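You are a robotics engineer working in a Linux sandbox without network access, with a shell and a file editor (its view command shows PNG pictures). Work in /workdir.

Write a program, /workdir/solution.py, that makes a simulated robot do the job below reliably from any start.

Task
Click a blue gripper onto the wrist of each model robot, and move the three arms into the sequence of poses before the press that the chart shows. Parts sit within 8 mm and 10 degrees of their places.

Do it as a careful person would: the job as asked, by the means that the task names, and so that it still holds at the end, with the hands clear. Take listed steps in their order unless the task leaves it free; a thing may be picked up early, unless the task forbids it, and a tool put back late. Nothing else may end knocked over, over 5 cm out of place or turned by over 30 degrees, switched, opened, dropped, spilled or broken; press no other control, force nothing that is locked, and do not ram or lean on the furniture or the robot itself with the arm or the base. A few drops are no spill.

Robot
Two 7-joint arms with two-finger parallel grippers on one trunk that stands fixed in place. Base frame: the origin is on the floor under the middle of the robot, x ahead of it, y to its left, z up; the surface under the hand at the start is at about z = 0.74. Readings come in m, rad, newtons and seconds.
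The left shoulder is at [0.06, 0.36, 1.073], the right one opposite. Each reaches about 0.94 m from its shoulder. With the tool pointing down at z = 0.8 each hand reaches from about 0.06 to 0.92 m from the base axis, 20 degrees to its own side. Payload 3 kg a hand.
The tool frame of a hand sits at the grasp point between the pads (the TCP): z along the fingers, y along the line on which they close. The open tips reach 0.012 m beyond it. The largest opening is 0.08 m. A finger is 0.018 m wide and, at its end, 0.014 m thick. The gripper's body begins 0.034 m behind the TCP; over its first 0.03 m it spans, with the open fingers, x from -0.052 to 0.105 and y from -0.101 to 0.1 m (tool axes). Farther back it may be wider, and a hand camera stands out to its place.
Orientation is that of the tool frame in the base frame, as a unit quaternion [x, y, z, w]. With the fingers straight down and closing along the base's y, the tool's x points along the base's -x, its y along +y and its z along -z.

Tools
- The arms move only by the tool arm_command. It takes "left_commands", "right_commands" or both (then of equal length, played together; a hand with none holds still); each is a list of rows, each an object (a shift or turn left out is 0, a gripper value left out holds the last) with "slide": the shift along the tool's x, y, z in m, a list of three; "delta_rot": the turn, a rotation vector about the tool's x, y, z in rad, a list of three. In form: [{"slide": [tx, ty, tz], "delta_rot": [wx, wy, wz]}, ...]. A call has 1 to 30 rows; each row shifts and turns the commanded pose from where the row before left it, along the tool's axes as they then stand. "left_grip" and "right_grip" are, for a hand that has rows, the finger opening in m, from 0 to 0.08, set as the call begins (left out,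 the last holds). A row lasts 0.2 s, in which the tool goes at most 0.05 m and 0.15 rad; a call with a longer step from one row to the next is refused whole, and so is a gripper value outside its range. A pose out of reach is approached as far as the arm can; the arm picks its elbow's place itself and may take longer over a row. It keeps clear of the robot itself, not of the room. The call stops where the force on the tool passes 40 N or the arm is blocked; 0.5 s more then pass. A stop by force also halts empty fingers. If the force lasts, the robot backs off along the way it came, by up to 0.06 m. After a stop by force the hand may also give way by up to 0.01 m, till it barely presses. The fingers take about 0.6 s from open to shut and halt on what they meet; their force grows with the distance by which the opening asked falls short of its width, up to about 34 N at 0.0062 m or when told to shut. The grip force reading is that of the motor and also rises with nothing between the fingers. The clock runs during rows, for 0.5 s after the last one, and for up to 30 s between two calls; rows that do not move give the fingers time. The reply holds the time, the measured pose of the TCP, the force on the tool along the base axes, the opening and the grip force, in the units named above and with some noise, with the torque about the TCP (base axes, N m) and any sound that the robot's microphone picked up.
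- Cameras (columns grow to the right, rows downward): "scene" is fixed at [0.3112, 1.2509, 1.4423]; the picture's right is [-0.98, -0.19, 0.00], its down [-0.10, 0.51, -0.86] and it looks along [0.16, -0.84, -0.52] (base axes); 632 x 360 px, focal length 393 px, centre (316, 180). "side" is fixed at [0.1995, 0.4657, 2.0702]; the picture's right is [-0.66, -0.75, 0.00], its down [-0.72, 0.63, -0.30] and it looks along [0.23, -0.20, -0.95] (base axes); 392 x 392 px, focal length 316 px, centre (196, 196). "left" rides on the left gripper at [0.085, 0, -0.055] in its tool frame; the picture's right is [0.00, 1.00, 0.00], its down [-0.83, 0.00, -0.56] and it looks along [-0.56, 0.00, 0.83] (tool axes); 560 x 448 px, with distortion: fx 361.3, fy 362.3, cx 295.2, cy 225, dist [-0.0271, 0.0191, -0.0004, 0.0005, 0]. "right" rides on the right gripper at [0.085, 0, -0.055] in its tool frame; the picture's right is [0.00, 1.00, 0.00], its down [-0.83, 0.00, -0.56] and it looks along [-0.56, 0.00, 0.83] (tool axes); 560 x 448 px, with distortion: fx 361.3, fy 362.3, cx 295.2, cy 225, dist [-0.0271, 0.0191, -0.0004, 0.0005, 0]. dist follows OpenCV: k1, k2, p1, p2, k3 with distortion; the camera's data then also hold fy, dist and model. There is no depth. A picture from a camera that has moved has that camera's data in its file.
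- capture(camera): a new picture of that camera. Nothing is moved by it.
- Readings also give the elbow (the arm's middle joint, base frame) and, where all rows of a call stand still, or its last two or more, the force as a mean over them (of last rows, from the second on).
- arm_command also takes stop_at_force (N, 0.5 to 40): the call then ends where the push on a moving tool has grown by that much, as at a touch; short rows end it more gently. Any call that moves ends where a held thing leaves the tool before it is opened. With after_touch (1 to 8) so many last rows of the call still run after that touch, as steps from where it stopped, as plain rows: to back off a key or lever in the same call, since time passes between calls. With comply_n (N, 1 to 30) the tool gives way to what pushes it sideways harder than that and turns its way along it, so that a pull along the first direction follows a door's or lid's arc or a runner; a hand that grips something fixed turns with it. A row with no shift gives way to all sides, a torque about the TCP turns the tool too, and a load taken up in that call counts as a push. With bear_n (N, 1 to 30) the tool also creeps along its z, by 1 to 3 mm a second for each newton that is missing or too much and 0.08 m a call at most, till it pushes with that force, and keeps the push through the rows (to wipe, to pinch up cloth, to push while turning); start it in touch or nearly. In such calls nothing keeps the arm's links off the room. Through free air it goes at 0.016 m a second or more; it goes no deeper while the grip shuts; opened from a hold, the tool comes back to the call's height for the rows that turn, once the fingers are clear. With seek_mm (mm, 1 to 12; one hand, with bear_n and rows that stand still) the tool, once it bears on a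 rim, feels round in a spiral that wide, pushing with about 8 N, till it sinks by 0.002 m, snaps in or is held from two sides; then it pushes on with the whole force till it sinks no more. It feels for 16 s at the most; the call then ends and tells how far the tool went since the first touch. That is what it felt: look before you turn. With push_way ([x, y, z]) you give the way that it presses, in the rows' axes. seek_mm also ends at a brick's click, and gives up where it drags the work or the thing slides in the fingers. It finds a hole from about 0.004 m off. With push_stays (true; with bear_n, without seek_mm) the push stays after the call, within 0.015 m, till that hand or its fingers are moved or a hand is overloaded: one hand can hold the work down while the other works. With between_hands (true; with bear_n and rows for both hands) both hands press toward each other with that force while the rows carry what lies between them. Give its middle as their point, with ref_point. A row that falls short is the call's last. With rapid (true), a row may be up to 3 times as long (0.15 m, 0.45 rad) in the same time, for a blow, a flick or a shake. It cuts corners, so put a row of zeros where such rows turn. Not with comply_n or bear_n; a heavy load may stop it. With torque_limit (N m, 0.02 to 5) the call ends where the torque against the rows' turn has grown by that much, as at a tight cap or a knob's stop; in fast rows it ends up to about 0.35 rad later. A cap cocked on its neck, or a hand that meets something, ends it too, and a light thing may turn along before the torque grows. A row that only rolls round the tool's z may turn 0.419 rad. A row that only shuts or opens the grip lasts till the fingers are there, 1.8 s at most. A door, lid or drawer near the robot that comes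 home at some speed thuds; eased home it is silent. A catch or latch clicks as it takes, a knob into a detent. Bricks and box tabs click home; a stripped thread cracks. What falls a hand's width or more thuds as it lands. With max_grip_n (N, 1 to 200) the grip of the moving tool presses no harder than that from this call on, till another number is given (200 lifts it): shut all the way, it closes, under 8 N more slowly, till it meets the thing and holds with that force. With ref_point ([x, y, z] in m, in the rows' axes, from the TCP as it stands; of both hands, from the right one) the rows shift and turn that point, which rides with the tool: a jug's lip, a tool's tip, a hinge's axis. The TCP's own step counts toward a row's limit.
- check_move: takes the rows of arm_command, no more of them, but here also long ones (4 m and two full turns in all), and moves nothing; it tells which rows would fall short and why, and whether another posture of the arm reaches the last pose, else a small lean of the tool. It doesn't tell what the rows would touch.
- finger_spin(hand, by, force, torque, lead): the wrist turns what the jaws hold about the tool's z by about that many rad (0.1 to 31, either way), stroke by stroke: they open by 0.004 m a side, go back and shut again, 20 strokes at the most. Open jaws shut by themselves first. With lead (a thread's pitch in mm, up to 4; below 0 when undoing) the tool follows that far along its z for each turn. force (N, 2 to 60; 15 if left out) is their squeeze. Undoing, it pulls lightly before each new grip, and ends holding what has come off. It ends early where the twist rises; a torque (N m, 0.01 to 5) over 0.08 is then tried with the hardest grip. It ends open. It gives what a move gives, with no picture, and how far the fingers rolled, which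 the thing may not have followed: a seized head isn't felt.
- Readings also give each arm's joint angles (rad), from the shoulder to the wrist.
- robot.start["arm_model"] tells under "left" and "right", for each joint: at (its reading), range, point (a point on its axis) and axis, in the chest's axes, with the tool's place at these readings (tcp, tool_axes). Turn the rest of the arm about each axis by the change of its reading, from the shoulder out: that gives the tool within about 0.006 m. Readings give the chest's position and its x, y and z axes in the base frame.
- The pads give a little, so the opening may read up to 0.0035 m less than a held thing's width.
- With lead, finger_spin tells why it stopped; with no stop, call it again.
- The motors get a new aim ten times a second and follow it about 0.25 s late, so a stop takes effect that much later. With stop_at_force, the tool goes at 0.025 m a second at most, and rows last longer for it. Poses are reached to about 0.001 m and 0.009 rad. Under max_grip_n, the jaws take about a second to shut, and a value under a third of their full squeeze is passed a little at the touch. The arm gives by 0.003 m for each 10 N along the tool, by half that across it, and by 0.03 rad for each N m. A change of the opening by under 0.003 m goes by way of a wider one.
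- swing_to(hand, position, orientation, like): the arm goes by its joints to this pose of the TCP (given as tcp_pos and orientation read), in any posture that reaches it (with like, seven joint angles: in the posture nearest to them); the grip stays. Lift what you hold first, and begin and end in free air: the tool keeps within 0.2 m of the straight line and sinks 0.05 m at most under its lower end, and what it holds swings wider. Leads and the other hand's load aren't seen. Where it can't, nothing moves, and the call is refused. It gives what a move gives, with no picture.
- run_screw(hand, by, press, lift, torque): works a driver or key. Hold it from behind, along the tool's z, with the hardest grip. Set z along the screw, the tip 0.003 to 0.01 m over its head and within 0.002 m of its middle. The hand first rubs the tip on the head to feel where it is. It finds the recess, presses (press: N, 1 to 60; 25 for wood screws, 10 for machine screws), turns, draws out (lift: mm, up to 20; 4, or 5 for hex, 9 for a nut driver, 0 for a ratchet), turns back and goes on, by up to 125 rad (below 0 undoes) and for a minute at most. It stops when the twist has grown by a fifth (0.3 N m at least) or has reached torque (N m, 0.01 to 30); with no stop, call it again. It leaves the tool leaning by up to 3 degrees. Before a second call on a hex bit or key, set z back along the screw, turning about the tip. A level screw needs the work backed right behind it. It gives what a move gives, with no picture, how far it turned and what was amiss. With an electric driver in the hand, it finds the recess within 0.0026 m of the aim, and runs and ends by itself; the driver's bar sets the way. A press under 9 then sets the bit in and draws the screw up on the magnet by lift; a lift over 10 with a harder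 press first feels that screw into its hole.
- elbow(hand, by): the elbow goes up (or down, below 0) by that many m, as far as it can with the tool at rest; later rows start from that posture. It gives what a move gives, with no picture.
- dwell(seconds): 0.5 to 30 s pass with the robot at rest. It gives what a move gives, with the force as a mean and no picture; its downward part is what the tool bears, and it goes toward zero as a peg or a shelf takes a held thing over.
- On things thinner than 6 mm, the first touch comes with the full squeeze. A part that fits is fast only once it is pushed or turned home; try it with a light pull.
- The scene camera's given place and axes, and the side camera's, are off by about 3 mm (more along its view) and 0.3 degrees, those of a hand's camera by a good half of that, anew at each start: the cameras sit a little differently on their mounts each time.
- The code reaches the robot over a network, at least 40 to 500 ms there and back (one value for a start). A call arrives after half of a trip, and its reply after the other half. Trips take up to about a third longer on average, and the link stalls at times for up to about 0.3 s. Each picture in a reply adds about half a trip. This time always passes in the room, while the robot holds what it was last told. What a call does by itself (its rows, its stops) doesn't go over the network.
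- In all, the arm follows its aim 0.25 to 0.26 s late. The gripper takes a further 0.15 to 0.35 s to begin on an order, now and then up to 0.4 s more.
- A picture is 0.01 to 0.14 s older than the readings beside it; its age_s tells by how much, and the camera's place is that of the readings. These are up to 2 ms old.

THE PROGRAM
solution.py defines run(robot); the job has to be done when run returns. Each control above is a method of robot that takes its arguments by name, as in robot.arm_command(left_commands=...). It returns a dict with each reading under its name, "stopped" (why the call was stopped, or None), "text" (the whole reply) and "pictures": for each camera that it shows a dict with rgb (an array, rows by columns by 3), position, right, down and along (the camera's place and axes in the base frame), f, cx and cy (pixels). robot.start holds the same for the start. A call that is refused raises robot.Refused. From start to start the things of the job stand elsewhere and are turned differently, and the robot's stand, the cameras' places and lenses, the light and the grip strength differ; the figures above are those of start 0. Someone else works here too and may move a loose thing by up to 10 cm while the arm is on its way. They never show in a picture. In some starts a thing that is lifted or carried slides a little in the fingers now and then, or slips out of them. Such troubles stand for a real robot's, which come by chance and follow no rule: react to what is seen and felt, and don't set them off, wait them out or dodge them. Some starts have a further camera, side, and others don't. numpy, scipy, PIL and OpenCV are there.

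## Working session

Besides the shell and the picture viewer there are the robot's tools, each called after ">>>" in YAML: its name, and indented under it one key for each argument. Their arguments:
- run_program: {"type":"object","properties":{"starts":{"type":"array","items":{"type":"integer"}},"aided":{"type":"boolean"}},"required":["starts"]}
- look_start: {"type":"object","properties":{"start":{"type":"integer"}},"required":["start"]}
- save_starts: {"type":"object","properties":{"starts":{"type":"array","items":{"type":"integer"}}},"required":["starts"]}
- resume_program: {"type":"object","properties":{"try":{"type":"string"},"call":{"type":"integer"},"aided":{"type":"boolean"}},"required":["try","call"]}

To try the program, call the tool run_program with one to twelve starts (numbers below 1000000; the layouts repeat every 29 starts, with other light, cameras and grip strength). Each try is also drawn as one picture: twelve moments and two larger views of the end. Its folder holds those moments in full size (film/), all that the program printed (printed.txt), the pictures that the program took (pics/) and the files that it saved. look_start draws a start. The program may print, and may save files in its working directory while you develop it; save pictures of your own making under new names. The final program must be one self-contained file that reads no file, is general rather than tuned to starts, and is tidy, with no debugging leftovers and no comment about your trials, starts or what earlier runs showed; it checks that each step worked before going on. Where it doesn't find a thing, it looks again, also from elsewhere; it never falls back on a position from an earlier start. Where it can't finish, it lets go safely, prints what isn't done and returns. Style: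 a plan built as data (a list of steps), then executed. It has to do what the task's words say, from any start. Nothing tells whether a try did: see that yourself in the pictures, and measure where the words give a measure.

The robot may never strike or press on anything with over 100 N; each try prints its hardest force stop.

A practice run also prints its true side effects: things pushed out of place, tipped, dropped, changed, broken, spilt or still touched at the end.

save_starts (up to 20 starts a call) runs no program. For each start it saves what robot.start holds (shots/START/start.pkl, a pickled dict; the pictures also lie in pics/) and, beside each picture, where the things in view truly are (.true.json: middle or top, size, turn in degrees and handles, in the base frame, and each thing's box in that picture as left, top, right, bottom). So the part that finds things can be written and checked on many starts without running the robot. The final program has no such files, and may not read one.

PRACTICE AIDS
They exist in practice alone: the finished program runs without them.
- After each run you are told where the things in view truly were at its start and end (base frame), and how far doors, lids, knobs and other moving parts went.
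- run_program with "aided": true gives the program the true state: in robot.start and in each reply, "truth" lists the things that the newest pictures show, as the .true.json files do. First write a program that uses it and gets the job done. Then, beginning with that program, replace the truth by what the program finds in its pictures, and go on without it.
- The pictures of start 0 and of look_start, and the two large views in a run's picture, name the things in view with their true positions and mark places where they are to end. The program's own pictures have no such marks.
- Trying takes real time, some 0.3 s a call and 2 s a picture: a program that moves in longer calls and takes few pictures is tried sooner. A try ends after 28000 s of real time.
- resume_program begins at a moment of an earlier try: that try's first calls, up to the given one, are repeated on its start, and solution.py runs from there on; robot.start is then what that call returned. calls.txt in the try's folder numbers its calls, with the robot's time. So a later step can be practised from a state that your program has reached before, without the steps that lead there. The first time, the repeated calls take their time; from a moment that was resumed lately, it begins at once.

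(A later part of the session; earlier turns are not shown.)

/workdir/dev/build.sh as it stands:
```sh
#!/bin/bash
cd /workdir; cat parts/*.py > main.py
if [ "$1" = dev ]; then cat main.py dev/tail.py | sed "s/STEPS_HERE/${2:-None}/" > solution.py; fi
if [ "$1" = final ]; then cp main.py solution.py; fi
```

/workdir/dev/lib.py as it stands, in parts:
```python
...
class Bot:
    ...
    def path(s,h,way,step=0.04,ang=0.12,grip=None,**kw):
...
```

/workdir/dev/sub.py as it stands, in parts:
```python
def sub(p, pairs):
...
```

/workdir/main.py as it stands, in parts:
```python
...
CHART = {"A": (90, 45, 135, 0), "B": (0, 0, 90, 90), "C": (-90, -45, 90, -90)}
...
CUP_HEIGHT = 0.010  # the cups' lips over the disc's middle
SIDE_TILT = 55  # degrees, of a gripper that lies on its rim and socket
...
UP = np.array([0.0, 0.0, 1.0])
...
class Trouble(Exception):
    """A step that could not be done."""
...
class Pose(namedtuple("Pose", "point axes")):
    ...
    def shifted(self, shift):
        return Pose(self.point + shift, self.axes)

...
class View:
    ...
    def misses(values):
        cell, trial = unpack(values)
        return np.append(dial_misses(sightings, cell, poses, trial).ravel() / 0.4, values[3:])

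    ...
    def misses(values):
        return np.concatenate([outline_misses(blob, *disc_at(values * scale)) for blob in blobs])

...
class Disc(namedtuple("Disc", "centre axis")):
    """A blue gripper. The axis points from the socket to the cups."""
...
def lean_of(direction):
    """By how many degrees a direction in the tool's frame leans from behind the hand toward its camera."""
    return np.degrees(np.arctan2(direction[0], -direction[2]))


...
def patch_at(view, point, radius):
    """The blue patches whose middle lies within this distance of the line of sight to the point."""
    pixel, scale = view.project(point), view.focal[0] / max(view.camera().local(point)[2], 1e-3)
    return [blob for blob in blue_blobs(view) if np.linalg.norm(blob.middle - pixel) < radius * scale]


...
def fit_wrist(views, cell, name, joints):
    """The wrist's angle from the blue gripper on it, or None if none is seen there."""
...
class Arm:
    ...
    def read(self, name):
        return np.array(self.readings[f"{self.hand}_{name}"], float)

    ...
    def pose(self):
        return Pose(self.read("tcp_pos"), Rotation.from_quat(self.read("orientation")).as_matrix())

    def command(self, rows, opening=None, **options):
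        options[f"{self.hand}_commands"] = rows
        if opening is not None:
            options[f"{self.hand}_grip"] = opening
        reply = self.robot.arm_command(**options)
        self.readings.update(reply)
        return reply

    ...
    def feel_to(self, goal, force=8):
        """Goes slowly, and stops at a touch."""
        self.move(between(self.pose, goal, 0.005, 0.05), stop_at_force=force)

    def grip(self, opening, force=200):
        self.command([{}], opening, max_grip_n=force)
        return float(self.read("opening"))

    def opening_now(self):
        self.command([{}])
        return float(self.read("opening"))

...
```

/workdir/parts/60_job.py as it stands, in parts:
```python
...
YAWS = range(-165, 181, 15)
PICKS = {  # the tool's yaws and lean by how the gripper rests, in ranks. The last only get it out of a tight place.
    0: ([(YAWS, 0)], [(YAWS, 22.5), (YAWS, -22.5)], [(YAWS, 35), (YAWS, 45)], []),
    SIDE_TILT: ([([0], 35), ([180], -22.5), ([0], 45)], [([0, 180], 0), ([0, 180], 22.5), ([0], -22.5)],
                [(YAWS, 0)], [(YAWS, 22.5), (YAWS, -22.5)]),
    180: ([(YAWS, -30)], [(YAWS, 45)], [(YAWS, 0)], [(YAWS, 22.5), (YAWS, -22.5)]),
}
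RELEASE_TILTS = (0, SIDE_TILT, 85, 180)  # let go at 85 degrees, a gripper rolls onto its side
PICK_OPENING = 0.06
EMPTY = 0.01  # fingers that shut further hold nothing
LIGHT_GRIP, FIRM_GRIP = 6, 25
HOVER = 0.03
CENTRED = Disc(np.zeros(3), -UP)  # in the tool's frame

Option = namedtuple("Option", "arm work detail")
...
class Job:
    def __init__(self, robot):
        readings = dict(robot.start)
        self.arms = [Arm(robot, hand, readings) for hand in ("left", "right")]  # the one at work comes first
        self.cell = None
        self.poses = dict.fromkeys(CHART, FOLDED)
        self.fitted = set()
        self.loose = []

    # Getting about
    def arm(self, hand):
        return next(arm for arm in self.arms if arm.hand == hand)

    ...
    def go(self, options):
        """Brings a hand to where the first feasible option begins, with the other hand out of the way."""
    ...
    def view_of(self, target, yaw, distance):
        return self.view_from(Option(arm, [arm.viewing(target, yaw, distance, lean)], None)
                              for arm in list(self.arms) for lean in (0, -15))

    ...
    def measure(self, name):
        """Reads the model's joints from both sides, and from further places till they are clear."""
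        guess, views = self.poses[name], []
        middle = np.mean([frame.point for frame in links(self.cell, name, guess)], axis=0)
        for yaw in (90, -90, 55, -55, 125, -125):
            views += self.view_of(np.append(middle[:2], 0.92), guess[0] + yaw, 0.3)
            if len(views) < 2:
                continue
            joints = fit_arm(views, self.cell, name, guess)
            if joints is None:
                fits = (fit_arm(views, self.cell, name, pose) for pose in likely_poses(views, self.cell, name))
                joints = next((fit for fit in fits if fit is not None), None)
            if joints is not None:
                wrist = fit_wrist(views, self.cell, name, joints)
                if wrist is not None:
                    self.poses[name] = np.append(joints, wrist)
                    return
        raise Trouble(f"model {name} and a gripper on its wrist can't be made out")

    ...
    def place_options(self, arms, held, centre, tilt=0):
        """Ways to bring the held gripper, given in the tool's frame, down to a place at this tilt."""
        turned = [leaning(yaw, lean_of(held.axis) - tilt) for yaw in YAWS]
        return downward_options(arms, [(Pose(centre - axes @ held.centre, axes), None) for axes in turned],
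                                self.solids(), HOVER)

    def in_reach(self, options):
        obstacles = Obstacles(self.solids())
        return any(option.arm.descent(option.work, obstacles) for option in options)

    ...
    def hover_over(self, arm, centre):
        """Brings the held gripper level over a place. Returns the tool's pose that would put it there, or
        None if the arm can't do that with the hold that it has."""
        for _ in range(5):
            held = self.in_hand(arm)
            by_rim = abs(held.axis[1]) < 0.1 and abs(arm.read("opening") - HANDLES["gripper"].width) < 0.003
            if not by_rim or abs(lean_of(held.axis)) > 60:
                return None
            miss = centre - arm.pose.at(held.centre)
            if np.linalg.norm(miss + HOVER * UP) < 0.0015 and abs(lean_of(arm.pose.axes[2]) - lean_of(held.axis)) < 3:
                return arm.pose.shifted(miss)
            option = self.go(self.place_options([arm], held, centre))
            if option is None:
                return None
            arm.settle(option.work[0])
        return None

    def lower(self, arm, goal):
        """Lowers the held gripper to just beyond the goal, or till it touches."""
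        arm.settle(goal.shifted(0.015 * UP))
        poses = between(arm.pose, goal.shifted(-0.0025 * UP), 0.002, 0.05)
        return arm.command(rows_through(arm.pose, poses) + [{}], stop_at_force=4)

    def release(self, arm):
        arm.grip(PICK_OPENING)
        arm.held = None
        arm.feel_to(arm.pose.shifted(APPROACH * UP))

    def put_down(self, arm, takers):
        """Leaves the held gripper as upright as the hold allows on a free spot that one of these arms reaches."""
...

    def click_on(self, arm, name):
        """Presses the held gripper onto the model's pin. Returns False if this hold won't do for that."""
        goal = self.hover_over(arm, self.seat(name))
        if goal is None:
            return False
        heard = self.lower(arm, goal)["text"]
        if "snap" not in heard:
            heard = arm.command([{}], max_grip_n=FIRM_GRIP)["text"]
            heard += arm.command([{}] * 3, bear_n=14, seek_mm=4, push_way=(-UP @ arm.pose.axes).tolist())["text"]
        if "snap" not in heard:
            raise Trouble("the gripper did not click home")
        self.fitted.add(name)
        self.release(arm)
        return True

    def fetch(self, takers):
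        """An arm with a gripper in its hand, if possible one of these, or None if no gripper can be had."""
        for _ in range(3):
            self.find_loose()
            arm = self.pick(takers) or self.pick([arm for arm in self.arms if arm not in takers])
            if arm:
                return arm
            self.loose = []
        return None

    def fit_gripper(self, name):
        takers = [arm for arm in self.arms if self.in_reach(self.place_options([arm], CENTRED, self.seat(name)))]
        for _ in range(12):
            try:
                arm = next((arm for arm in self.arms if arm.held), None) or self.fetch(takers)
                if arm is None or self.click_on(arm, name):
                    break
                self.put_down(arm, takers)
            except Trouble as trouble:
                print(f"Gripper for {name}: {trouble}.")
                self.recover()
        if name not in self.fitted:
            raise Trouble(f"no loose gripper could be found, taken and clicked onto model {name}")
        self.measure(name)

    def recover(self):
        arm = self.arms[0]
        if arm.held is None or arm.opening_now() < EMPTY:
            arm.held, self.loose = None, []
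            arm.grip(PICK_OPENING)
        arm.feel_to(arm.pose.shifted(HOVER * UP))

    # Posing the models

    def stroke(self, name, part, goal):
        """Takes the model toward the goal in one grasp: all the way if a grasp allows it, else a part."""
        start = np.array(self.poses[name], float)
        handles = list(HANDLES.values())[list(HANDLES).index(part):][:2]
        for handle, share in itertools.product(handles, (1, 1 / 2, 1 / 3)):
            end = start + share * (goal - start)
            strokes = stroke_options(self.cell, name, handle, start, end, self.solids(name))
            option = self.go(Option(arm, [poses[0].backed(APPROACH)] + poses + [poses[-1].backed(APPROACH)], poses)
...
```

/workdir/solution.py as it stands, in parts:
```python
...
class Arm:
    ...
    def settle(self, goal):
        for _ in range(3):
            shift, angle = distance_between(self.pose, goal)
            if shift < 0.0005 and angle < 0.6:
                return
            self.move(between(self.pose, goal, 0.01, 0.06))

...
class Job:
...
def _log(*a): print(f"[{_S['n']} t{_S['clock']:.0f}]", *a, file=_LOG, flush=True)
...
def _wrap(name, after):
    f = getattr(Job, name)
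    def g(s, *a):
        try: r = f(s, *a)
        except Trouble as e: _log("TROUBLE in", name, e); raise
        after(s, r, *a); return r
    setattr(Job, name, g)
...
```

View /workdir/v/m.png

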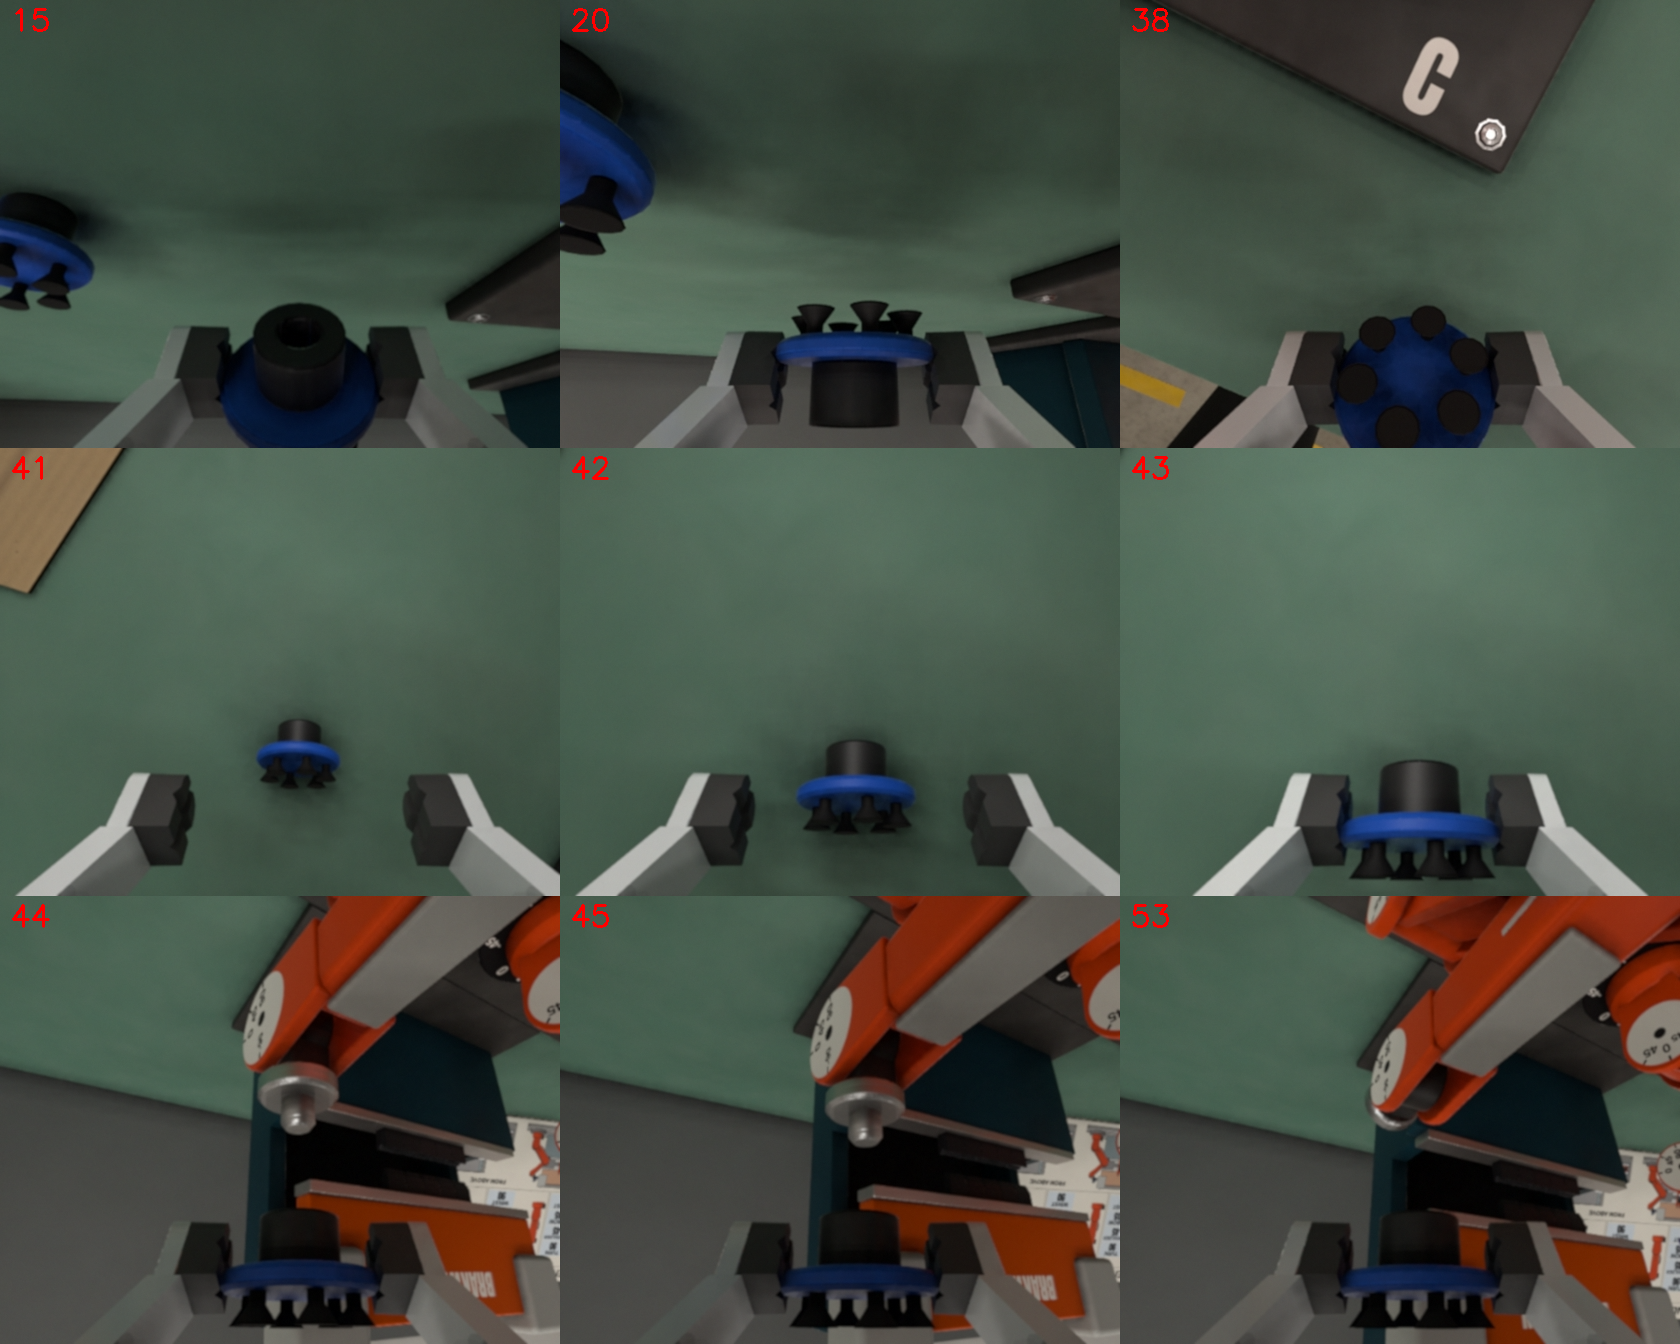

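```bash
cd /workdir; grep -B6 -A3 "SEEK" runs/019*/log.txt runs/020*/log.txt runs/018*/log.txt | cut -c1-330; echo; grep -h "snap" runs/01[5-9]*/log.txt runs/02*/log.txt | cut -c1-100 | head -70
```

```text
runs/019_start0/log.txt-[40 t60] see pic 10 tilt 1 head 0 est-true [-0.4 -0.1  0.1] tilt 0
runs/019_start0/log.txt-[45 t68]    left 1 rows [ 0.6017 -0.1069  0.7566] F [0.1 0.4 1.1] o 0.0395  
runs/019_start0/log.txt-[46 t70] picked left
runs/019_start0/log.txt-[48 t71] in hand pic 11 left [ 2.6  0.  -1.1] tilt -1.2 est-true [-0.4 -1.4  1. ] tilt 0
runs/019_start0/log.txt-[56 t84] in hand pic 12 left [ 1.5  0.  -0.6] tilt -0.6 est-true [ 0.2 -1.   0.2] tilt 1
runs/019_start0/log.txt-[60 t89]    left 10 rows [0.4702 0.4175 0.9733] F [-0.3  0.1 -0.1] o 0.0395 stopped in row 4 (left hand): the force on the tool changed by as much as was asked; the commanded pose now li 
runs/019_start0/log.txt:[62 t93] SEEK stopped in row 3 (left hand): it sank and bears again, or is held from two sides; the commanded pose is now the measured one ["left joints allow a turn about the tool's z of: [5.76, -0.698]", 'the left tool went since the first touch: [0.0009, -0.0005, -0.001]', 'heard: snap', 'stopped in ro
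runs/019_start0/log.txt-[62 t93]    left 3 rows [0.4717 0.4157 0.9642] F [-0.5  0.7  0.1] o 0.039 stopped in row 3 (left hand): it sank and bears again, or is held from two sides; the commanded pose is now th ['the left tool went since the first touch: [0.0009, -0.0005, -0.001]', 'heard: snap']
runs/019_start0/log.txt-[64 t96] clicked A left
runs/019_start0/log.txt-[74 t111] measure A pic 14 [  0.1 -44.7 135.  -89.7] [0.3, -44.6, 135.0, -89.8]

[59 t95]    left 10 rows [0.571  0.4147 0.964 ] F [-2.2  1.7  9.2] o 0.0381  ['heard: snap']
[91 t151]    left 10 rows [0.571  0.2151 0.9646] F [-0.5  3.1  9. ] o 0.0381  ['heard: snap']
[125 t211]    left 10 rows [0.5701 0.0153 0.9647] F [0.5 2.4 8.4] o 0.0381  ['heard: snap']
[59 t104]    left 10 rows [0.5715 0.4652 0.9641] F [-1.5 -2.7 11.9] o 0.0385  ['heard: snap']
[99 t175]    left 10 rows [0.5705 0.2655 0.9639] F [-1.9  0.6  9.4] o 0.039  ['heard: snap']
[134 t239]    left 10 rows [0.5715 0.066  0.9653] F [-3.1  4.3  8.9] o 0.039  ['heard: snap']
[66 t117]    left 10 rows [0.5202 0.3141 0.9683] F [-1.1  0.4  7.7] o 0.0376  ['heard: snap']
[57 t87]    left 10 rows [0.4698 0.3651 0.9638] F [2.  0.  7.5] o 0.0389  ['heard: snap']
[93 t147]    left 10 rows [0.4706 0.1654 0.9639] F [ 0.4  2.1 10.9] o 0.0384  ['heard: snap']
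[131 t206]    left 10 rows [ 0.472  -0.0352  0.964 ] F [-3.3  3.6  7.2] o 0.0388  ['heard: snap']
[60 t92]    left 10 rows [0.5206 0.3155 0.9647] F [ 0.5 -2.1  7.6] o 0.0382  ['heard: snap']
[95 t153]    left 10 rows [0.5195 0.1146 0.9666] F [-1.5  2.  10.8] o 0.0379  ['heard: snap']
[137 t224]    right 10 rows [ 0.5214 -0.0847  0.965 ] F [-2.4 -2.4  8.6] o 0.0377  ['heard: snap']
[63 t108]    left 10 rows [0.5203 0.4144 0.9638] F [-0.4 -3.2 10.1] o 0.0383  ['heard: snap']
[114 t193]    right 10 rows [0.5202 0.2154 0.964 ] F [-1.  -1.9  6.6] o 0.0383  ['heard: snap']
[148 t253]    right 10 rows [0.5202 0.0149 0.9643] F [-1.8 -4.4 11.2] o 0.0384  ['heard: snap']
[57 t89]    left 10 rows [0.5205 0.4644 0.9651] F [-3.4 -0.7  8.3] o 0.0386  ['heard: snap']
[92 t151]    left 10 rows [0.5203 0.2655 0.9647] F [-1.9  0.2  9.4] o 0.0382  ['heard: snap']
[126 t212]    left 10 rows [0.5201 0.0652 0.9656] F [3.3 0.1 1.1] o 0.0386 stopped in row 10 (left h
[57 t97]    left 10 rows [0.5712 0.4152 0.9646] F [-1.  -0.5 -0.1] o 0.0385 stopped in row 10 (left 
[93 t160]    left 10 rows [0.5709 0.2151 0.9644] F [-0.4  1.3 10. ] o 0.0387  ['heard: snap']
[129 t224]    left 10 rows [0.5704 0.0152 0.9645] F [0.7 3.1 6.1] o 0.0377  ['heard: snap']
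[70 t102]    right 10 rows [0.4683 0.3162 0.9643] F [4.4 2.4 2.2] o 0.0378  ['heard: snap']
[109 t166]    left 10 rows [0.4709 0.1149 0.9638] F [0.4 2.9 0.9] o 0.0386 stopped in row 10 (left h
[149 t228]    right 10 rows [ 0.4681 -0.0848  0.9644] F [ 2.3 -0.9  5.7] o 0.0379  ['heard: snap']
[60 t91]    left 10 rows [0.4704 0.4637 0.9647] F [-1.9 -0.7 10.8] o 0.0379  ['heard: snap']
[94 t146]    left 10 rows [0.4712 0.2653 0.9641] F [-1.7  4.8 11.7] o 0.0381  ['heard: snap']
[135 t210]    left 10 rows [0.4704 0.0643 0.9661] F [1.4 0.6 9.1] o 0.0378  ['heard: snap']
[62 t93] SEEK stopped in row 3 (left hand): it sank and bears again, or is held from two sides; the 
[62 t93]    left 3 rows [0.4717 0.4157 0.9642] F [-0.5  0.7  0.1] o 0.039 stopped in row 3 (left han
[104 t156]    left 11 rows [0.4708 0.215  0.9651] F [-0.9  1.5  0.2] o 0.0395 stopped in row 11 (lef
[142 t215]    left 10 rows [0.4711 0.0151 0.9642] F [-0.2  1.1  0.1] o 0.039 stopped in row 10 (left
[65 t108]    left 10 rows [0.4704 0.6649 0.965 ] F [0.4 0.4 0.4] o 0.0397 stopped in row 10 (left ha
[118 t203]    left 10 rows [0.4693 0.4651 0.9644] F [-0.5  0.1 -0.7] o 0.0391 stopped in row 10 (lef
[156 t265]    left 11 rows [0.4699 0.2648 0.9652] F [3.5 0.4 0.5] o 0.0395 stopped in row 10 (left h
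[60 t113]    left 10 rows [0.5207 0.3143 0.964 ] F [ 0.  -0.4  0.4] o 0.0394 stopped in row 10 (left
[106 t194]    right 10 rows [0.5182 0.1149 0.9649] F [-0.6  2.1  1.9] o 0.0394  ['heard: snap']
[145 t264]    right 10 rows [ 0.5193 -0.0853  0.9641] F [-0.2  0.8  0.4] o 0.0396 stopped in row 10 
[64 t101]    left 10 rows [0.6212 0.4151 0.9646] F [-1.7 -0.9  1.7] o 0.0387  ['heard: snap']
[306 t515]    left 10 rows [0.6199 0.2147 0.9641] F [ 0.1  1.5 -0.5] o 0.0389 stopped in row 10 (lef
[61 t386]    right 10 rows [0.5186 0.1148 0.9642] F [0.4 2.9 1.3] o 0.0392  ['heard: snap']
[107 t467]    right 10 rows [ 0.5184 -0.085   0.9638] F [0.5 1.8 1.1] o 0.0392  ['heard: snap']
[181 t317]    left 10 rows [0.5696 0.4151 0.9647] F [-0.1  0.5 -0.6] o 0.039 stopped in row 10 (left
[216 t381]    left 10 rows [0.5703 0.2151 0.9645] F [0.8 1.1 0.5] o 0.0383 stopped in row 10 (left hgrep: runs/018*/log.txt: No such file or directory
```

```bash
cd /workdir; head -60 v/prof.txt | cut -c1-160; for r in runs/019*; do echo == $r; grep -v "^\[.*\]    " $r/log.txt | cut -c1-150 | head -60; done
```

```text
== runs/019_start0
[32 t44] cell [0.4504 0.2154 0.    ] yaw 0.15 loose [array([ 0.6026, -0.1063,  0.7565]), array([ 0.4369, -0.1429,  0.7565]), array([ 0.2999, -0.1746, 
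[37 t54] see pic 9 tilt 1 head 0 est-true [-0.2 -0.1  0. ] tilt 0
[40 t60] see pic 10 tilt 1 head 0 est-true [-0.4 -0.1  0.1] tilt 0
[46 t70] picked left
[48 t71] in hand pic 11 left [ 2.6  0.  -1.1] tilt -1.2 est-true [-0.4 -1.4  1. ] tilt 0
[56 t84] in hand pic 12 left [ 1.5  0.  -0.6] tilt -0.6 est-true [ 0.2 -1.   0.2] tilt 1
[62 t93] SEEK stopped in row 3 (left hand): it sank and bears again, or is held from two sides; the commanded pose is now the measured one ["left join
[64 t96] clicked A left
[74 t111] measure A pic 14 [  0.1 -44.7 135.  -89.7] [0.3, -44.6, 135.0, -89.8]
[79 t120] see pic 15 tilt 1 head 0 est-true [-0.3  0.1  0. ] tilt 0
[82 t125] see pic 16 tilt 1 head 0 est-true [-0.3  0.2  0. ] tilt 0
[91 t139] picked left
[93 t140] in hand pic 17 left [ 1.3 -0.   0.5] tilt 0.2 est-true [-0.3  1.8  0.1] tilt 0
[100 t150] in hand pic 18 left [1.1 0.  0.7] tilt 0.3 est-true [-0.7  0.7  0.2] tilt 1
[106 t160] clicked B left
[116 t175] measure B pic 20 [ -0.2 -45.3 135.1 -90. ] [-0.2, -44.9, 135.0, -89.8]
[119 t182] see pic 21 tilt 1 head 0 est-true [-0.8  0.7  0. ] tilt 0
[122 t187] see pic 22 tilt 1 head 0 est-true [-0.6  0.7  0. ] tilt 0
[131 t201] picked left
[133 t202] in hand pic 23 left [ 0.3 -0.  -0.1] tilt 0.0 est-true [ 0.6  0.4 -0.3] tilt 1
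[139 t210] in hand pic 24 left [ 0.7 -0.  -0.1] tilt -0.2 est-true [ 0.1  0.8 -0.1] tilt 0
[144 t219] clicked C left
[154 t237] measure C pic 26 [ -0.  -45.  135.1 -89.4] [-0.1, -44.6, 135.0, -89.8]
[156 t242] end cpu 19
== runs/019_start1
[26 t43] swing left like off 0.10 []
[35 t53] cell [0.4495 0.4652 0.    ] yaw -0.19 loose [array([0.5789, 0.2499, 0.7565]), array([0.5747, 0.0644, 0.7565]), array([0.3329, 0.1621, 0.7565]
[40 t66] see pic 9 tilt 1 head 0 est-true [0.7 0.5 0. ] tilt 0
[43 t72] see pic 10 tilt 1 head 0 est-true [0.9 0.7 0. ] tilt 0
[51 t85] picked left
[53 t87] in hand pic 11 left [0.7 0.  0.4] tilt -0.1 est-true [ 0.2  0.5 -0.1] tilt 0
[62 t102] in hand pic 12 left [0.6 0.  0.2] tilt -0.2 est-true [-0.2  1.1 -0.2] tilt 0
[67 t112] clicked A left
[74 t128] swing left like off 0.17 []
[77 t129] measure A pic 14 [ -0.1 -45.  135.1 -89.6] [-0.2, -44.9, 135.0, -89.7]
[81 t139] TROUBLE in look_again the gripper is no longer where it was seen
[81 t139] TROUBLE in pick the gripper is no longer where it was seen
[93 t166] see pic 17 tilt 1 head 0 est-true [0.7 0.5 0. ] tilt 0
[96 t171] see pic 18 tilt 1 head 0 est-true [0.4 0.1 0. ] tilt 0
[105 t185] picked left
[107 t186] in hand pic 19 left [-0.5  0.   0. ] tilt -0.3 est-true [ 0.3  0.4 -0.5] tilt 0
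[114 t197] in hand pic 20 left [ 0.1 -0.  -0.3] tilt -0.6 est-true [-0.6 -0.1  0.1] tilt 0
[120 t207] clicked B left
[130 t224] measure B pic 22 [  0.1 -44.6 135.  -90.6] [-0.1, -45.0, 135.0, -90.0]
[133 t231] see pic 23 tilt 1 head 0 est-true [-0.2  0.8  0. ] tilt 0
[136 t236] see pic 24 tilt 1 head 0 est-true [-0.2  0.3  0.1] tilt 0
[143 t248] picked left
[145 t250] in hand pic 25 left [0.9 0.  0.7] tilt 22.5 est-true [-0.2  0.4  0.5] tilt 0
[152 t259] in hand pic 26 left [0.5 0.  0.9] tilt 23.1 est-true [-0.7  0.3  0.6] tilt 1
[158 t269] clicked C left
[168 t286] measure C pic 28 [  0.4 -44.1 134.8 -90.4] [0.2, -45.0, 135.0, -90.0]
[170 t290] end cpu 23
== runs/019_start1004
[32 t54] cell [0.4999 0.1143 0.    ] yaw -0.04 loose [array([ 0.6161, -0.2089,  0.7565]), array([ 0.4771, -0.283 ,  0.7565]), array([ 0.5134, -0.3544,
[37 t69] see pic 9 tilt 1 head 0 est-true [-0.1 -0.9  0. ] tilt 0
[40 t76] see pic 10 tilt 1 head 0 est-true [-0.5 -1.3 -0.1] tilt 0
[47 t89] picked left
[49 t92] in hand pic 11 left [ 1.3 -0.  -0.6] tilt -0.4 est-true [-1.4 -1.6  0.1] tilt 1
[56 t106] in hand pic 12 left [ 0.7 -0.   0.1] tilt -0.5 est-true [-0.7 -1.4  0.1] tilt 0
[62 t117] clicked A left
[70 t130] measure A pic 14 [  0.3 -44.7 135.  -89.6] [0.1, -44.8, 135.0, -89.6]
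[75 t145] see pic 15 tilt 1 head 0 est-true [-0.8  0.6 -0.1] tilt 0
[78 t151] see pic 16 tilt 0 head 0 est-true [-1.8  0.5 -0.3] tilt 0
[87 t167] picked right
[89 t169] in hand pic 17 right [0.2 0.  0.7] tilt -0.7 est-true [-2.  -0.3 -0.8] tilt 0
[95 t179] in hand pic 18 right [-1.4  0.   2.2] tilt -0.2 est-true [-0.4  0.4 -1.9] tilt 1
[102 t187] in hand pic 19 right [-1.5  0.   2. ] tilt -0.2 est-true [-1.4 -0.2 -1.3] tilt 0
[108 t198] clicked B right
[110 t204] swing right like off 0.14 []
[118 t217] measure B pic 21 [ -0.2 -44.9 134.8 -90.2] [-0.1, -45.0, 135.0, -89.9]
[123 t227] see pic 22 tilt 1 head 0 est-true [-0.9  1.3 -0.1] tilt 0
[126 t233] see pic 23 tilt 0 head 0 est-true [-1.7  1.4 -0.3] tilt 0
[130 t242] picked right
[132 t244] in hand pic 24 right [0.6 0.  0.2] tilt -0.0 est-true [-3.1 -0.1 -0.7] tilt 0
[137 t253] in hand pic 25 right [-1.3  0.   1.2] tilt 0.5 est-true [-1.1  0.  -1.1] tilt 1
[142 t258] in hand pic 26 right [-1.2  0.   1.3] tilt 0.6 est-true [-1.   0.6 -1.7] tilt 1
[147 t268] clicked C right
[155 t284] measure C pic 28 [ -0.3 -44.9 134.8 -90.1] [-0.2, -45.0, 135.0, -90.0]
[157 t291] end cpu 26
== runs/019_start11
[32 t48] cell [0.6    0.2153 0.    ] yaw -0.10 loose [array([ 0.7621, -0.0834,  0.7565]), array([ 0.7554, -0.1776,  0.7565]), array([ 0.482 , -0.1802,
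[37 t58] see pic 9 tilt 1 head 0 est-true [0.  0.2 0. ] tilt 0
[40 t64] see pic 10 tilt 1 head 0 est-true [-0.3 -0.   0.1] tilt 0
[50 t80] picked left
[52 t82] in hand pic 11 left [1.1 0.  0.3] tilt 0.5 est-true [-0.1 -0.6 -0.2] tilt 0
[60 t95] in hand pic 12 left [ 0.6 -0.   0.5] tilt 0.7 est-true [-0.3 -0.3  0.5] tilt 0
[66 t105] clicked A left
[71 t115] swing left like off 0.21 []
[74 t117] measure A pic 14 [ -0.  -44.9 135.  -89.8] [-0.0, -44.9, 135.0, -90.0]
[74 t117] picked None
[80 t137] see pic 15 tilt 1 head 0 est-true [-1.4  1.7 -0. ] tilt 0
[83 t142] see pic 16 tilt 0 head 0 est-true [-1.6  1.4 -0.1] tilt 0
[91 t155] picked right
[93 t157] in hand pic 17 right [ 0.9  0.  -0.4] tilt -0.5 est-true [-2.1  0.4 -0. ] tilt 0
[93 t157] CANNOT click B right
[95 t158] in hand pic 18 right [ 0.9  0.  -0.5] tilt -0.5 est-true [-2.1  0.4  0.1] tilt 0
[103 t172] put down right lean -1
[105 t179] swing right like off 0.18 []
[114 t195] see pic 20 tilt 1 head 0 est-true [-0.3  0.6  0. ] tilt 0
[117 t200] see pic 21 tilt 1 head 0 est-true [-0.5  0.4 -0.1] tilt 0
[122 t210] picked left
[124 t211] in hand pic 22 left [-0.4  0.   1.4] tilt 0.5 est-true [ 0.5  0.  -0.1] tilt 1
[127 t214] TROUBLE in click_on the left hand did not arrive (stopped in row 12 (left hand): the held thing left the tool; the commanded pose is now th
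[162 t274] picked None
[167 t286] see pic 32 tilt 0 head 0 est-true [-0.9  1.  -0. ] tilt 0
[170 t291] see pic 33 tilt 0 head 0 est-true [-1.3  1.  -0.2] tilt 0
[179 t306] picked right
[181 t307] in hand pic 34 right [-1.3  0.   0.6] tilt -0.4 est-true [-0.6 -0.1 -0.2] tilt 0
[181 t307] CANNOT click B right
[183 t309] in hand pic 35 right [-1.7  0.   0.3] tilt -0.4 est-true [-0.3 -0.1 -0.9] tilt 0
[191 t323] put down right lean -0
[225 t381] see pic 44 tilt 1 head 0 est-true [ 1.  -0.2 -0. ] tilt 0
[228 t386] see pic 45 tilt 1 head 0 est-true [ 0.7  0.1 -0.1] tilt 0
[237 t401] picked left
[239 t402] in hand pic 46 left [-1.  0.  0.] tilt 0.3 est-true [-0.1  0.6 -0.5] tilt 1
[242 t406] TROUBLE in click_on the left hand did not arrive (stopped in row 10 (left hand): the held thing left the tool; the commanded pose is now th
[283 t477] see pic 56 tilt 55 head 152 est-true [0.3 0.1 0.1] tilt 55
[286 t482] see pic 57 tilt 56 head 152 est-true [ 0.2 -0.1 -0.2] tilt 55
[293 t494] picked left
[295 t496] in hand pic 58 left [-0.5  0.   0.4] tilt 34.6 est-true [ 0.8 -0.4  0.2] tilt 56
[303 t510] in hand pic 59 left [ 0.9  0.  -0.1] tilt 33.9 est-true [-0.2 -0.1  1. ] tilt 2
[308 t519] clicked B left
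[318 t537] measure B pic 61 [  0.1 -45.  135.1 -90.2] [-0.0, -45.0, 135.0, -90.0]
[732 t1224] end cpu 82
```

```bash
cd /workdir; cat dev/sub.py; rm -rf parts_v2; cp -r parts parts_v2; python3 - <<'E'
import sys; sys.path.insert(0,'dev')
from sub import sub
sub('parts/60_job.py',[
(("PICKS = {","RELEASE_TILTS"),'''PICKS = {  # the tool's yaws and lean by how the gripper rests, in ranks. The last only get it out of a tight place.
    0: ([(YAWS, 0)], [(YAWS, 22.5), (YAWS, -12)], [(YAWS, 35), (YAWS, 45)], [(YAWS, -25)]),
    SIDE_TILT: ([([180], -22.5), ([0], 45)], [([180], 0), ([0], 35), ([0], 22.5)],
                [([180], 22.5), ([0], -22.5), (YAWS, 0)], [(YAWS, 22.5), (YAWS, -22.5)]),
    180: ([(YAWS, -30)], [(YAWS, 45)], [(YAWS, 0)], [(YAWS, 22.5), (YAWS, -22.5)]),
}
GOOD_HOLDS = (-17, 62)  # leans in the fingers at which the camera sees the disc's face
'''),
("if not by_rim or abs(lean_of(held.axis)) > 60:","if not (by_rim and GOOD_HOLDS[0] < lean_of(held.axis) < GOOD_HOLDS[1]):"),
("wrist = fit_wrist(views, self.cell, name, joints)\n","wrist = fit_wrist(views, self.cell, name, joints) if name in self.fitted else guess[3]\n"),
('''raise Trouble(f"model {name} and a gripper on its wrist can't be made out")''','''raise Trouble(f"the pose of model {name} can't be made out")'''),
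(("    def click_on(","    def fetch("),'''    def click_on(self, arm, name):
        """Presses the held gripper onto the model's pin, if the hold allows it. Tells whether it clicked."""
        goal = self.hover_over(arm, self.seat(name))
        if goal is None:
            return False
        heard = self.lower(arm, goal)["text"]
        if "snap" not in heard:
            heard = arm.command([{}], max_grip_n=FIRM_GRIP)["text"]
        if "snap" not in heard and arm.read("opening") > EMPTY:
            heard = arm.command([{}] * 3, bear_n=10, seek_mm=3, push_way=(-UP @ arm.pose.axes).tolist())["text"]
        if "snap" not in heard:
            arm.feel_to(goal.shifted(HOVER * UP))
            self.missed = True
            return False
        self.fitted.add(name)
        self.release(arm)
        return True

    def press_fallen(self, name):
        """If a lost gripper has landed on the model's pin, presses it home with the fingertips."""
        seat = self.seat(name)
        views = [view for yaw in (90, -90) for view in self.view_of(seat, yaw, 0.3)]
        if views and all(patch_at(view, seat, 0.012) for view in views):
            option = self.go(self.place_options(list(self.arms), UNDER_TIPS, seat))
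            if option is None:
                raise Trouble("the gripper on the pin is out of reach")
            self.fitted.add(name)
            option.arm.grip(EMPTY)
            self.lower(option.arm, option.work[-1].shifted(-0.003 * UP), force=8)
            self.release(option.arm)

'''),
])
E
sed -n '/def lower/,/def release/p' parts/60_job.py
```

```text
def sub(p, pairs):
    s=open(p).read()
    for a,b in pairs:
        if isinstance(a,tuple):
            i=s.index(a[0]); j=(s.index(a[1],i) if a[1] else len(s)); s=s[:i]+b+s[j:]
        else:
            assert a in s,(p,a); s=s.replace(a,b)
    open(p,'w').write(s)
    def lower(self, arm, goal):
        """Lowers the held gripper to just beyond the goal, or till it touches."""
        arm.settle(goal.shifted(0.015 * UP))
        poses = between(arm.pose, goal.shifted(-0.0025 * UP), 0.002, 0.05)
        return arm.command(rows_through(arm.pose, poses) + [{}], stop_at_force=4)

    def release(self, arm):
```

```bash
cd /workdir; python3 - <<'E'
import sys; sys.path.insert(0,'dev')
from sub import sub
sub('parts/60_job.py',[
("wrist = fit_wrist(views, self.cell, name, joints) if name in self.fitted else guess[3]\n","wrist = fit_wrist(views, self.cell, name, joints)\n"),
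('''raise Trouble(f"the pose of model {name} can't be made out")''','''raise Trouble(f"model {name} and a gripper on its wrist can't be made out")'''),
("            self.missed = True\n","            self.misses[name] += 1\n"),
("        self.fitted = set()\n","        self.fitted = set()\n        self.misses = dict.fromkeys(CHART, 0)  # presses without a click\n"),
("CENTRED = Disc(np.zeros(3), -UP)  # in the tool's frame\n","CENTRED, UNDER_TIPS = Disc(np.zeros(3), -UP), Disc((CUP_HEIGHT + 0.012) * UP, -UP)  # in the tool's frame\n"),
("def lower(self, arm, goal):","def lower(self, arm, goal, force=4):"),
("Lowers the held gripper to just beyond","Lowers the hand to just beyond"),
("+ [{}], stop_at_force=4)","+ [{}], stop_at_force=force)"),
(("    def press_fallen(","    def fetch("),'''    def press_fallen(self, name):
        """If a lost gripper has landed on the model's pin, presses it home with the fingertips."""
        seat = self.seat(name)
        views = [view for yaw in (90, -90) for view in self.view_of(seat, yaw, 0.3)]
        if views and all(patch_at(view, seat, 0.012) for view in views):
            option = self.go(self.place_options(list(self.arms), UNDER_TIPS, seat))
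            if option is None:
                raise Trouble(f"the gripper that lies on model {name} is out of reach")
            option.arm.grip(EMPTY)
            self.lower(option.arm, option.work[-1].shifted(-0.003 * UP), force=8)
            self.fitted.add(name)
            self.release(option.arm)

'''),
(("    def fit_gripper(","    # Posing"),'''    def fit_gripper(self, name):
        takers = [arm for arm in self.arms if self.in_reach(self.place_options([arm], CENTRED, self.seat(name)))]
        for _ in range(12):
            if name in self.fitted or self.misses[name] == 3:
                break
            try:
                arm = next((arm for arm in self.arms if arm.held), None) or self.fetch(takers)
                if arm is None:
                    break
                if not self.click_on(arm, name):
                    self.put_down(arm, takers)
            except Trouble as trouble:
                print(f"Gripper for {name}: {trouble}.")
                self.recover(name)
        if name not in self.fitted:
            raise Trouble(f"no loose gripper could be found, taken and clicked onto model {name}")
        self.measure(name)

    def recover(self, name):
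        """Backs the hand off. If it is empty, the grippers have to be looked for anew."""
        arm = self.arms[0]
        over_pin = np.linalg.norm(arm.pose.point - self.seat(name)) < 0.08
        if arm.held is None or arm.opening_now() < EMPTY:
            arm.held, self.loose = None, []
        arm.feel_to(arm.pose.shifted(HOVER * UP))
        if arm.held is None:
            arm.grip(PICK_OPENING)
            if over_pin:
                self.press_fallen(name)

'''),
])
E
grep -n "recover" -A12 parts_v2/60_job.py | sed -n 14,30p; cat dev/mock.py | head -150
```

```text
342-
343-    def stroke(self, name, part, goal):
344-        """Takes the model toward the goal in one grasp: all the way if a grasp allows it, else a part."""
345-        start = np.array(self.poses[name], float)
346-        handles = list(HANDLES.values())[list(HANDLES).index(part):][:2]
"""Offline kinematic mock: planning only, vision replaced by truth."""
import os,sys,builtins; _p=print; builtins.print=lambda *a,**k: None if str(a[0]).startswith('Gripper for') else _p(*a,**k)
import os,sys,pickle,json,time,glob; sys.path.insert(0,'/workdir')
import main as M
from main import *
np.set_printoptions(precision=3,suppress=True,linewidth=200)
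class Refused(Exception): pass
class Fake:
    Refused=Refused
    def __init__(s,n):
        s.start=pickle.load(open(f'/workdir/shots/{n}/start.pkl','rb'))
        ch=Pose(np.array(s.start['chest position']),np.array(s.start['chest axes']).T)
        s.ch={h:Chain(s.start['arm_model'][h],ch) for h in('left','right')}
        s.q={h:np.array(s.start[h+'_joint angles']) for h in s.ch}
        s.p={h:Pose(np.array(s.start[h+'_tcp_pos']),Rotation.from_quat(s.start[h+'_orientation']).as_matrix()) for h in s.ch}
        s.o={h:0.08 for h in s.ch}; s.width=0.038; s.rows=0; s.calls=0; s.top=0; s.swings=0; s.room=9
    def rep(s):
        r={'stopped':None,'text':'snap'}
        for h in s.ch: r.update({h+'_tcp_pos':s.p[h].point,h+'_orientation':Rotation.from_matrix(s.p[h].axes).as_quat(),h+'_joint angles':s.q[h],h+'_opening':s.o[h]})
        return r
    def arm_command(s,**k):
        s.calls+=1
        for h in s.ch:
            if h+'_grip' in k: s.o[h]=k[h+'_grip'] or (0.038 if s.o[h]==0.06 else s.o[h]-0.018 if s.o[h]>0.04 else s.o[h])
            for r in k.get(h+'_commands',[]):
                s.rows+=1; sl=np.array(r.get('slide',[0,0,0])); w=np.array(r.get('delta_rot',[0,0,0]))
                assert np.linalg.norm(sl)<=0.05 and np.linalg.norm(w)<=0.15,(sl,w)
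                p=Pose(s.p[h].at(sl),s.p[h].axes@Rotation.from_rotvec(w).as_matrix())
                room=s.ch[h].room
                q=s.ch[h].follow(s.q[h],p)
                if q is None or room(q)<0: print('   IK FAIL',h,p.point); return s.rep()
                if s.o[h]==0.038: s.top=max(s.top,p.point[2])
                s.q[h],s.p[h]=q,p; s.room=min(s.room,room(q))
        return s.rep()
    def swing_to(s,hand,position,orientation,like):
        s.swings+=1; s.q[hand]=np.array(like); s.p[hand]=Pose(np.array(position),Rotation.from_quat(orientation).as_matrix()); return s.rep()
    def check_move(s,**k): return {'text':'every row is in reach'}
def truth(n):
    G={};B=None
    for f in glob.glob(f'/workdir/shots/{n}/pics/*.true.json'):
        for t in json.load(open(f))['things']:
            if 'gripper' in t['name']: G[tuple(t['centre'][:2])]=1
            if 'middle model robot upper' in t['name']: B=t['pivot']
    return B,[np.array([*g,0.7565]) for g in G]
def sim(n,jit=None):
    B,G=truth(n); rb=Fake(n); log=[]
    if len(G)<3: log.append('only%d'%len(G)); G+= [np.array([B[0]+dx,B[1]-0.52,0.7565]) for dx in (0,0.1)][:3-len(G)]
    G=[Disc(g,UP) for g in G]; np.random.seed(n+int(os.environ.get('SEED',0))); r=int(os.environ.get('REST',0))
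    if r: i=np.random.randint(3); G[i]=Disc(np.append(G[i].centre[:2],0.74+rest_height(r)),turn('z',np.random.uniform(0,360))@turn('y',r)@UP)
    class J(Job):
        def find_models(s):
            M.search_cell=lambda v:np.array([B[0],B[1],0])
            class S:
                def __init__(x,n,h): x.name,x.joint,x.view=n,2,x; x.hand=h
            def fc(v,p,po,m): log.append('views%d'%len(v)); return cell_frame(*p),[S(n,h) for n in 'ABC'*2 for h in('left','right')]
            M.fit_cell=fc; Job.find_models(s)
        def in_hand(s,a): return a.held
        def discs_in(s,v): return list(G)
        def look_again(s,a,d): return d
        def pick(s,arms):
            rb.width=0.038; n0=list(s.loose); a=Job.pick(s,arms)
            if a:
                g=[x for x in n0 if not any(x is y for y in s.loose)][0]; G[:]=[x for x in G if x is not g]
                t=lean_of(a.held.axis)
                if abs(t)>1 or g.rest: log.append('%srest%d t%d'%(a.hand[0],g.rest,t))
            return a
        def put_down(s,a,t):
            h=a.held; Job.put_down(s,a,t); d=Disc(a.pose.at(h.centre),a.pose.axes@h.axis); log.append('down%d@%.0f'%(d.tilt,(d.centre[2]-APPROACH-0.74-rest_height(d.tilt))*1000))
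            r=0 if d.tilt<25 else 55 if d.tilt<100 else 180
            G.append(Disc(np.append(d.centre[:2],0.74+rest_height(r)),turn('z',np.degrees(np.arctan2(d.axis[1],d.axis[0]))+np.random.uniform(-40,40))@turn('y',r)@UP))
        def click_on(s,a,n):
            rb.top=0; r=Job.click_on(s,a,n)
            if r: log.append(n+a.hand[0]+'^%.2f'%rb.top)
            return r
        def stroke(s,n,h,g):
            Job.stroke(s,n,h,g); log.append(s.arms[0].hand[0])
        def measure(s,n):
            M.fit_arm=lambda v,c,n,g:np.array(g[:3],float); M.fit_wrist=lambda *a:s.poses[n][3]
            Job.measure(s,n)
    Arm.look=lambda s:None; M.standing_near=lambda v,d:d
    plan=build_plan()[:int(os.environ.get('STEPS',99))]; job=J(rb); t=time.process_time()
    try:
        for st in plan: getattr(job,st.action.__name__)(*st.arguments)
        job.clear_hands(); res='ok'
    except Trouble as e: res=f'FAIL {st.title}: {e}'
    return f'{n} B{B[:2]} {res} '+' '.join(log)+f' rows{rb.rows} calls{rb.calls} sw{rb.swings} cpu{time.process_time()-t:.0f} room{rb.room:.2f}'
if __name__=='__main__':
    from multiprocessing import Pool
    N=[int(a) for a in sys.argv[1:]] or range(29)
    with Pool() as p:
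        for r in (p.imap if len(N)>1 else map)(sim,N): print(r,flush=True)
```

```bash
cd /workdir; cat > dev/pin_tail.py <<'E'

_lower = Job.lower; _T = {"n": 0}
def _lower_test(job, arm, goal, force=4):
    if goal.point[2] > 0.9 and force == 4:
        _T["n"] += 1
        if _T["n"] == 1:
            arm.settle(goal.shifted(0.014 * UP)); arm.grip(0.06); arm.held = None; _log("TEST let go over the pin"); raise Trouble("test")
        if _T["n"] == 2: goal = goal.shifted(np.array([0.0015, 0.0018, 0])); _log("TEST 2.3 mm off")
        if _T["n"] == 3: goal = goal.shifted(np.array([0.0045, 0.0015, 0])); _log("TEST 4.7 mm off")
    return _lower(job, arm, goal, force)
Job.lower = _lower_test
_wrap("press_fallen", lambda s, r, n: _log("press_fallen", n, s.fitted))
E
dev/build.sh dev 4; cat dev/pin_tail.py >> solution.py; OMP_NUM_THREADS=1 STEPS=4 timeout 500 python3 dev/mock.py 0 3 11 | cut -c1-200
```

```text
0 B[0.45, 0.215] ok views8 Al^1.11 Bl^1.02 Cl^1.02 rows557 calls62 sw7 cpu3 room0.15
3 B[0.6, 0.215] ok views8 Al^1.02 lrest0 t22 Bl^1.02 Cr^1.02 rows532 calls61 sw8 cpu14 room0.11
11 B[0.6, 0.215] ok views8 Al^1.02 down0@-2 Bl^1.02 Cr^1.02 rows709 calls76 sw6 cpu18 room0.11
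```

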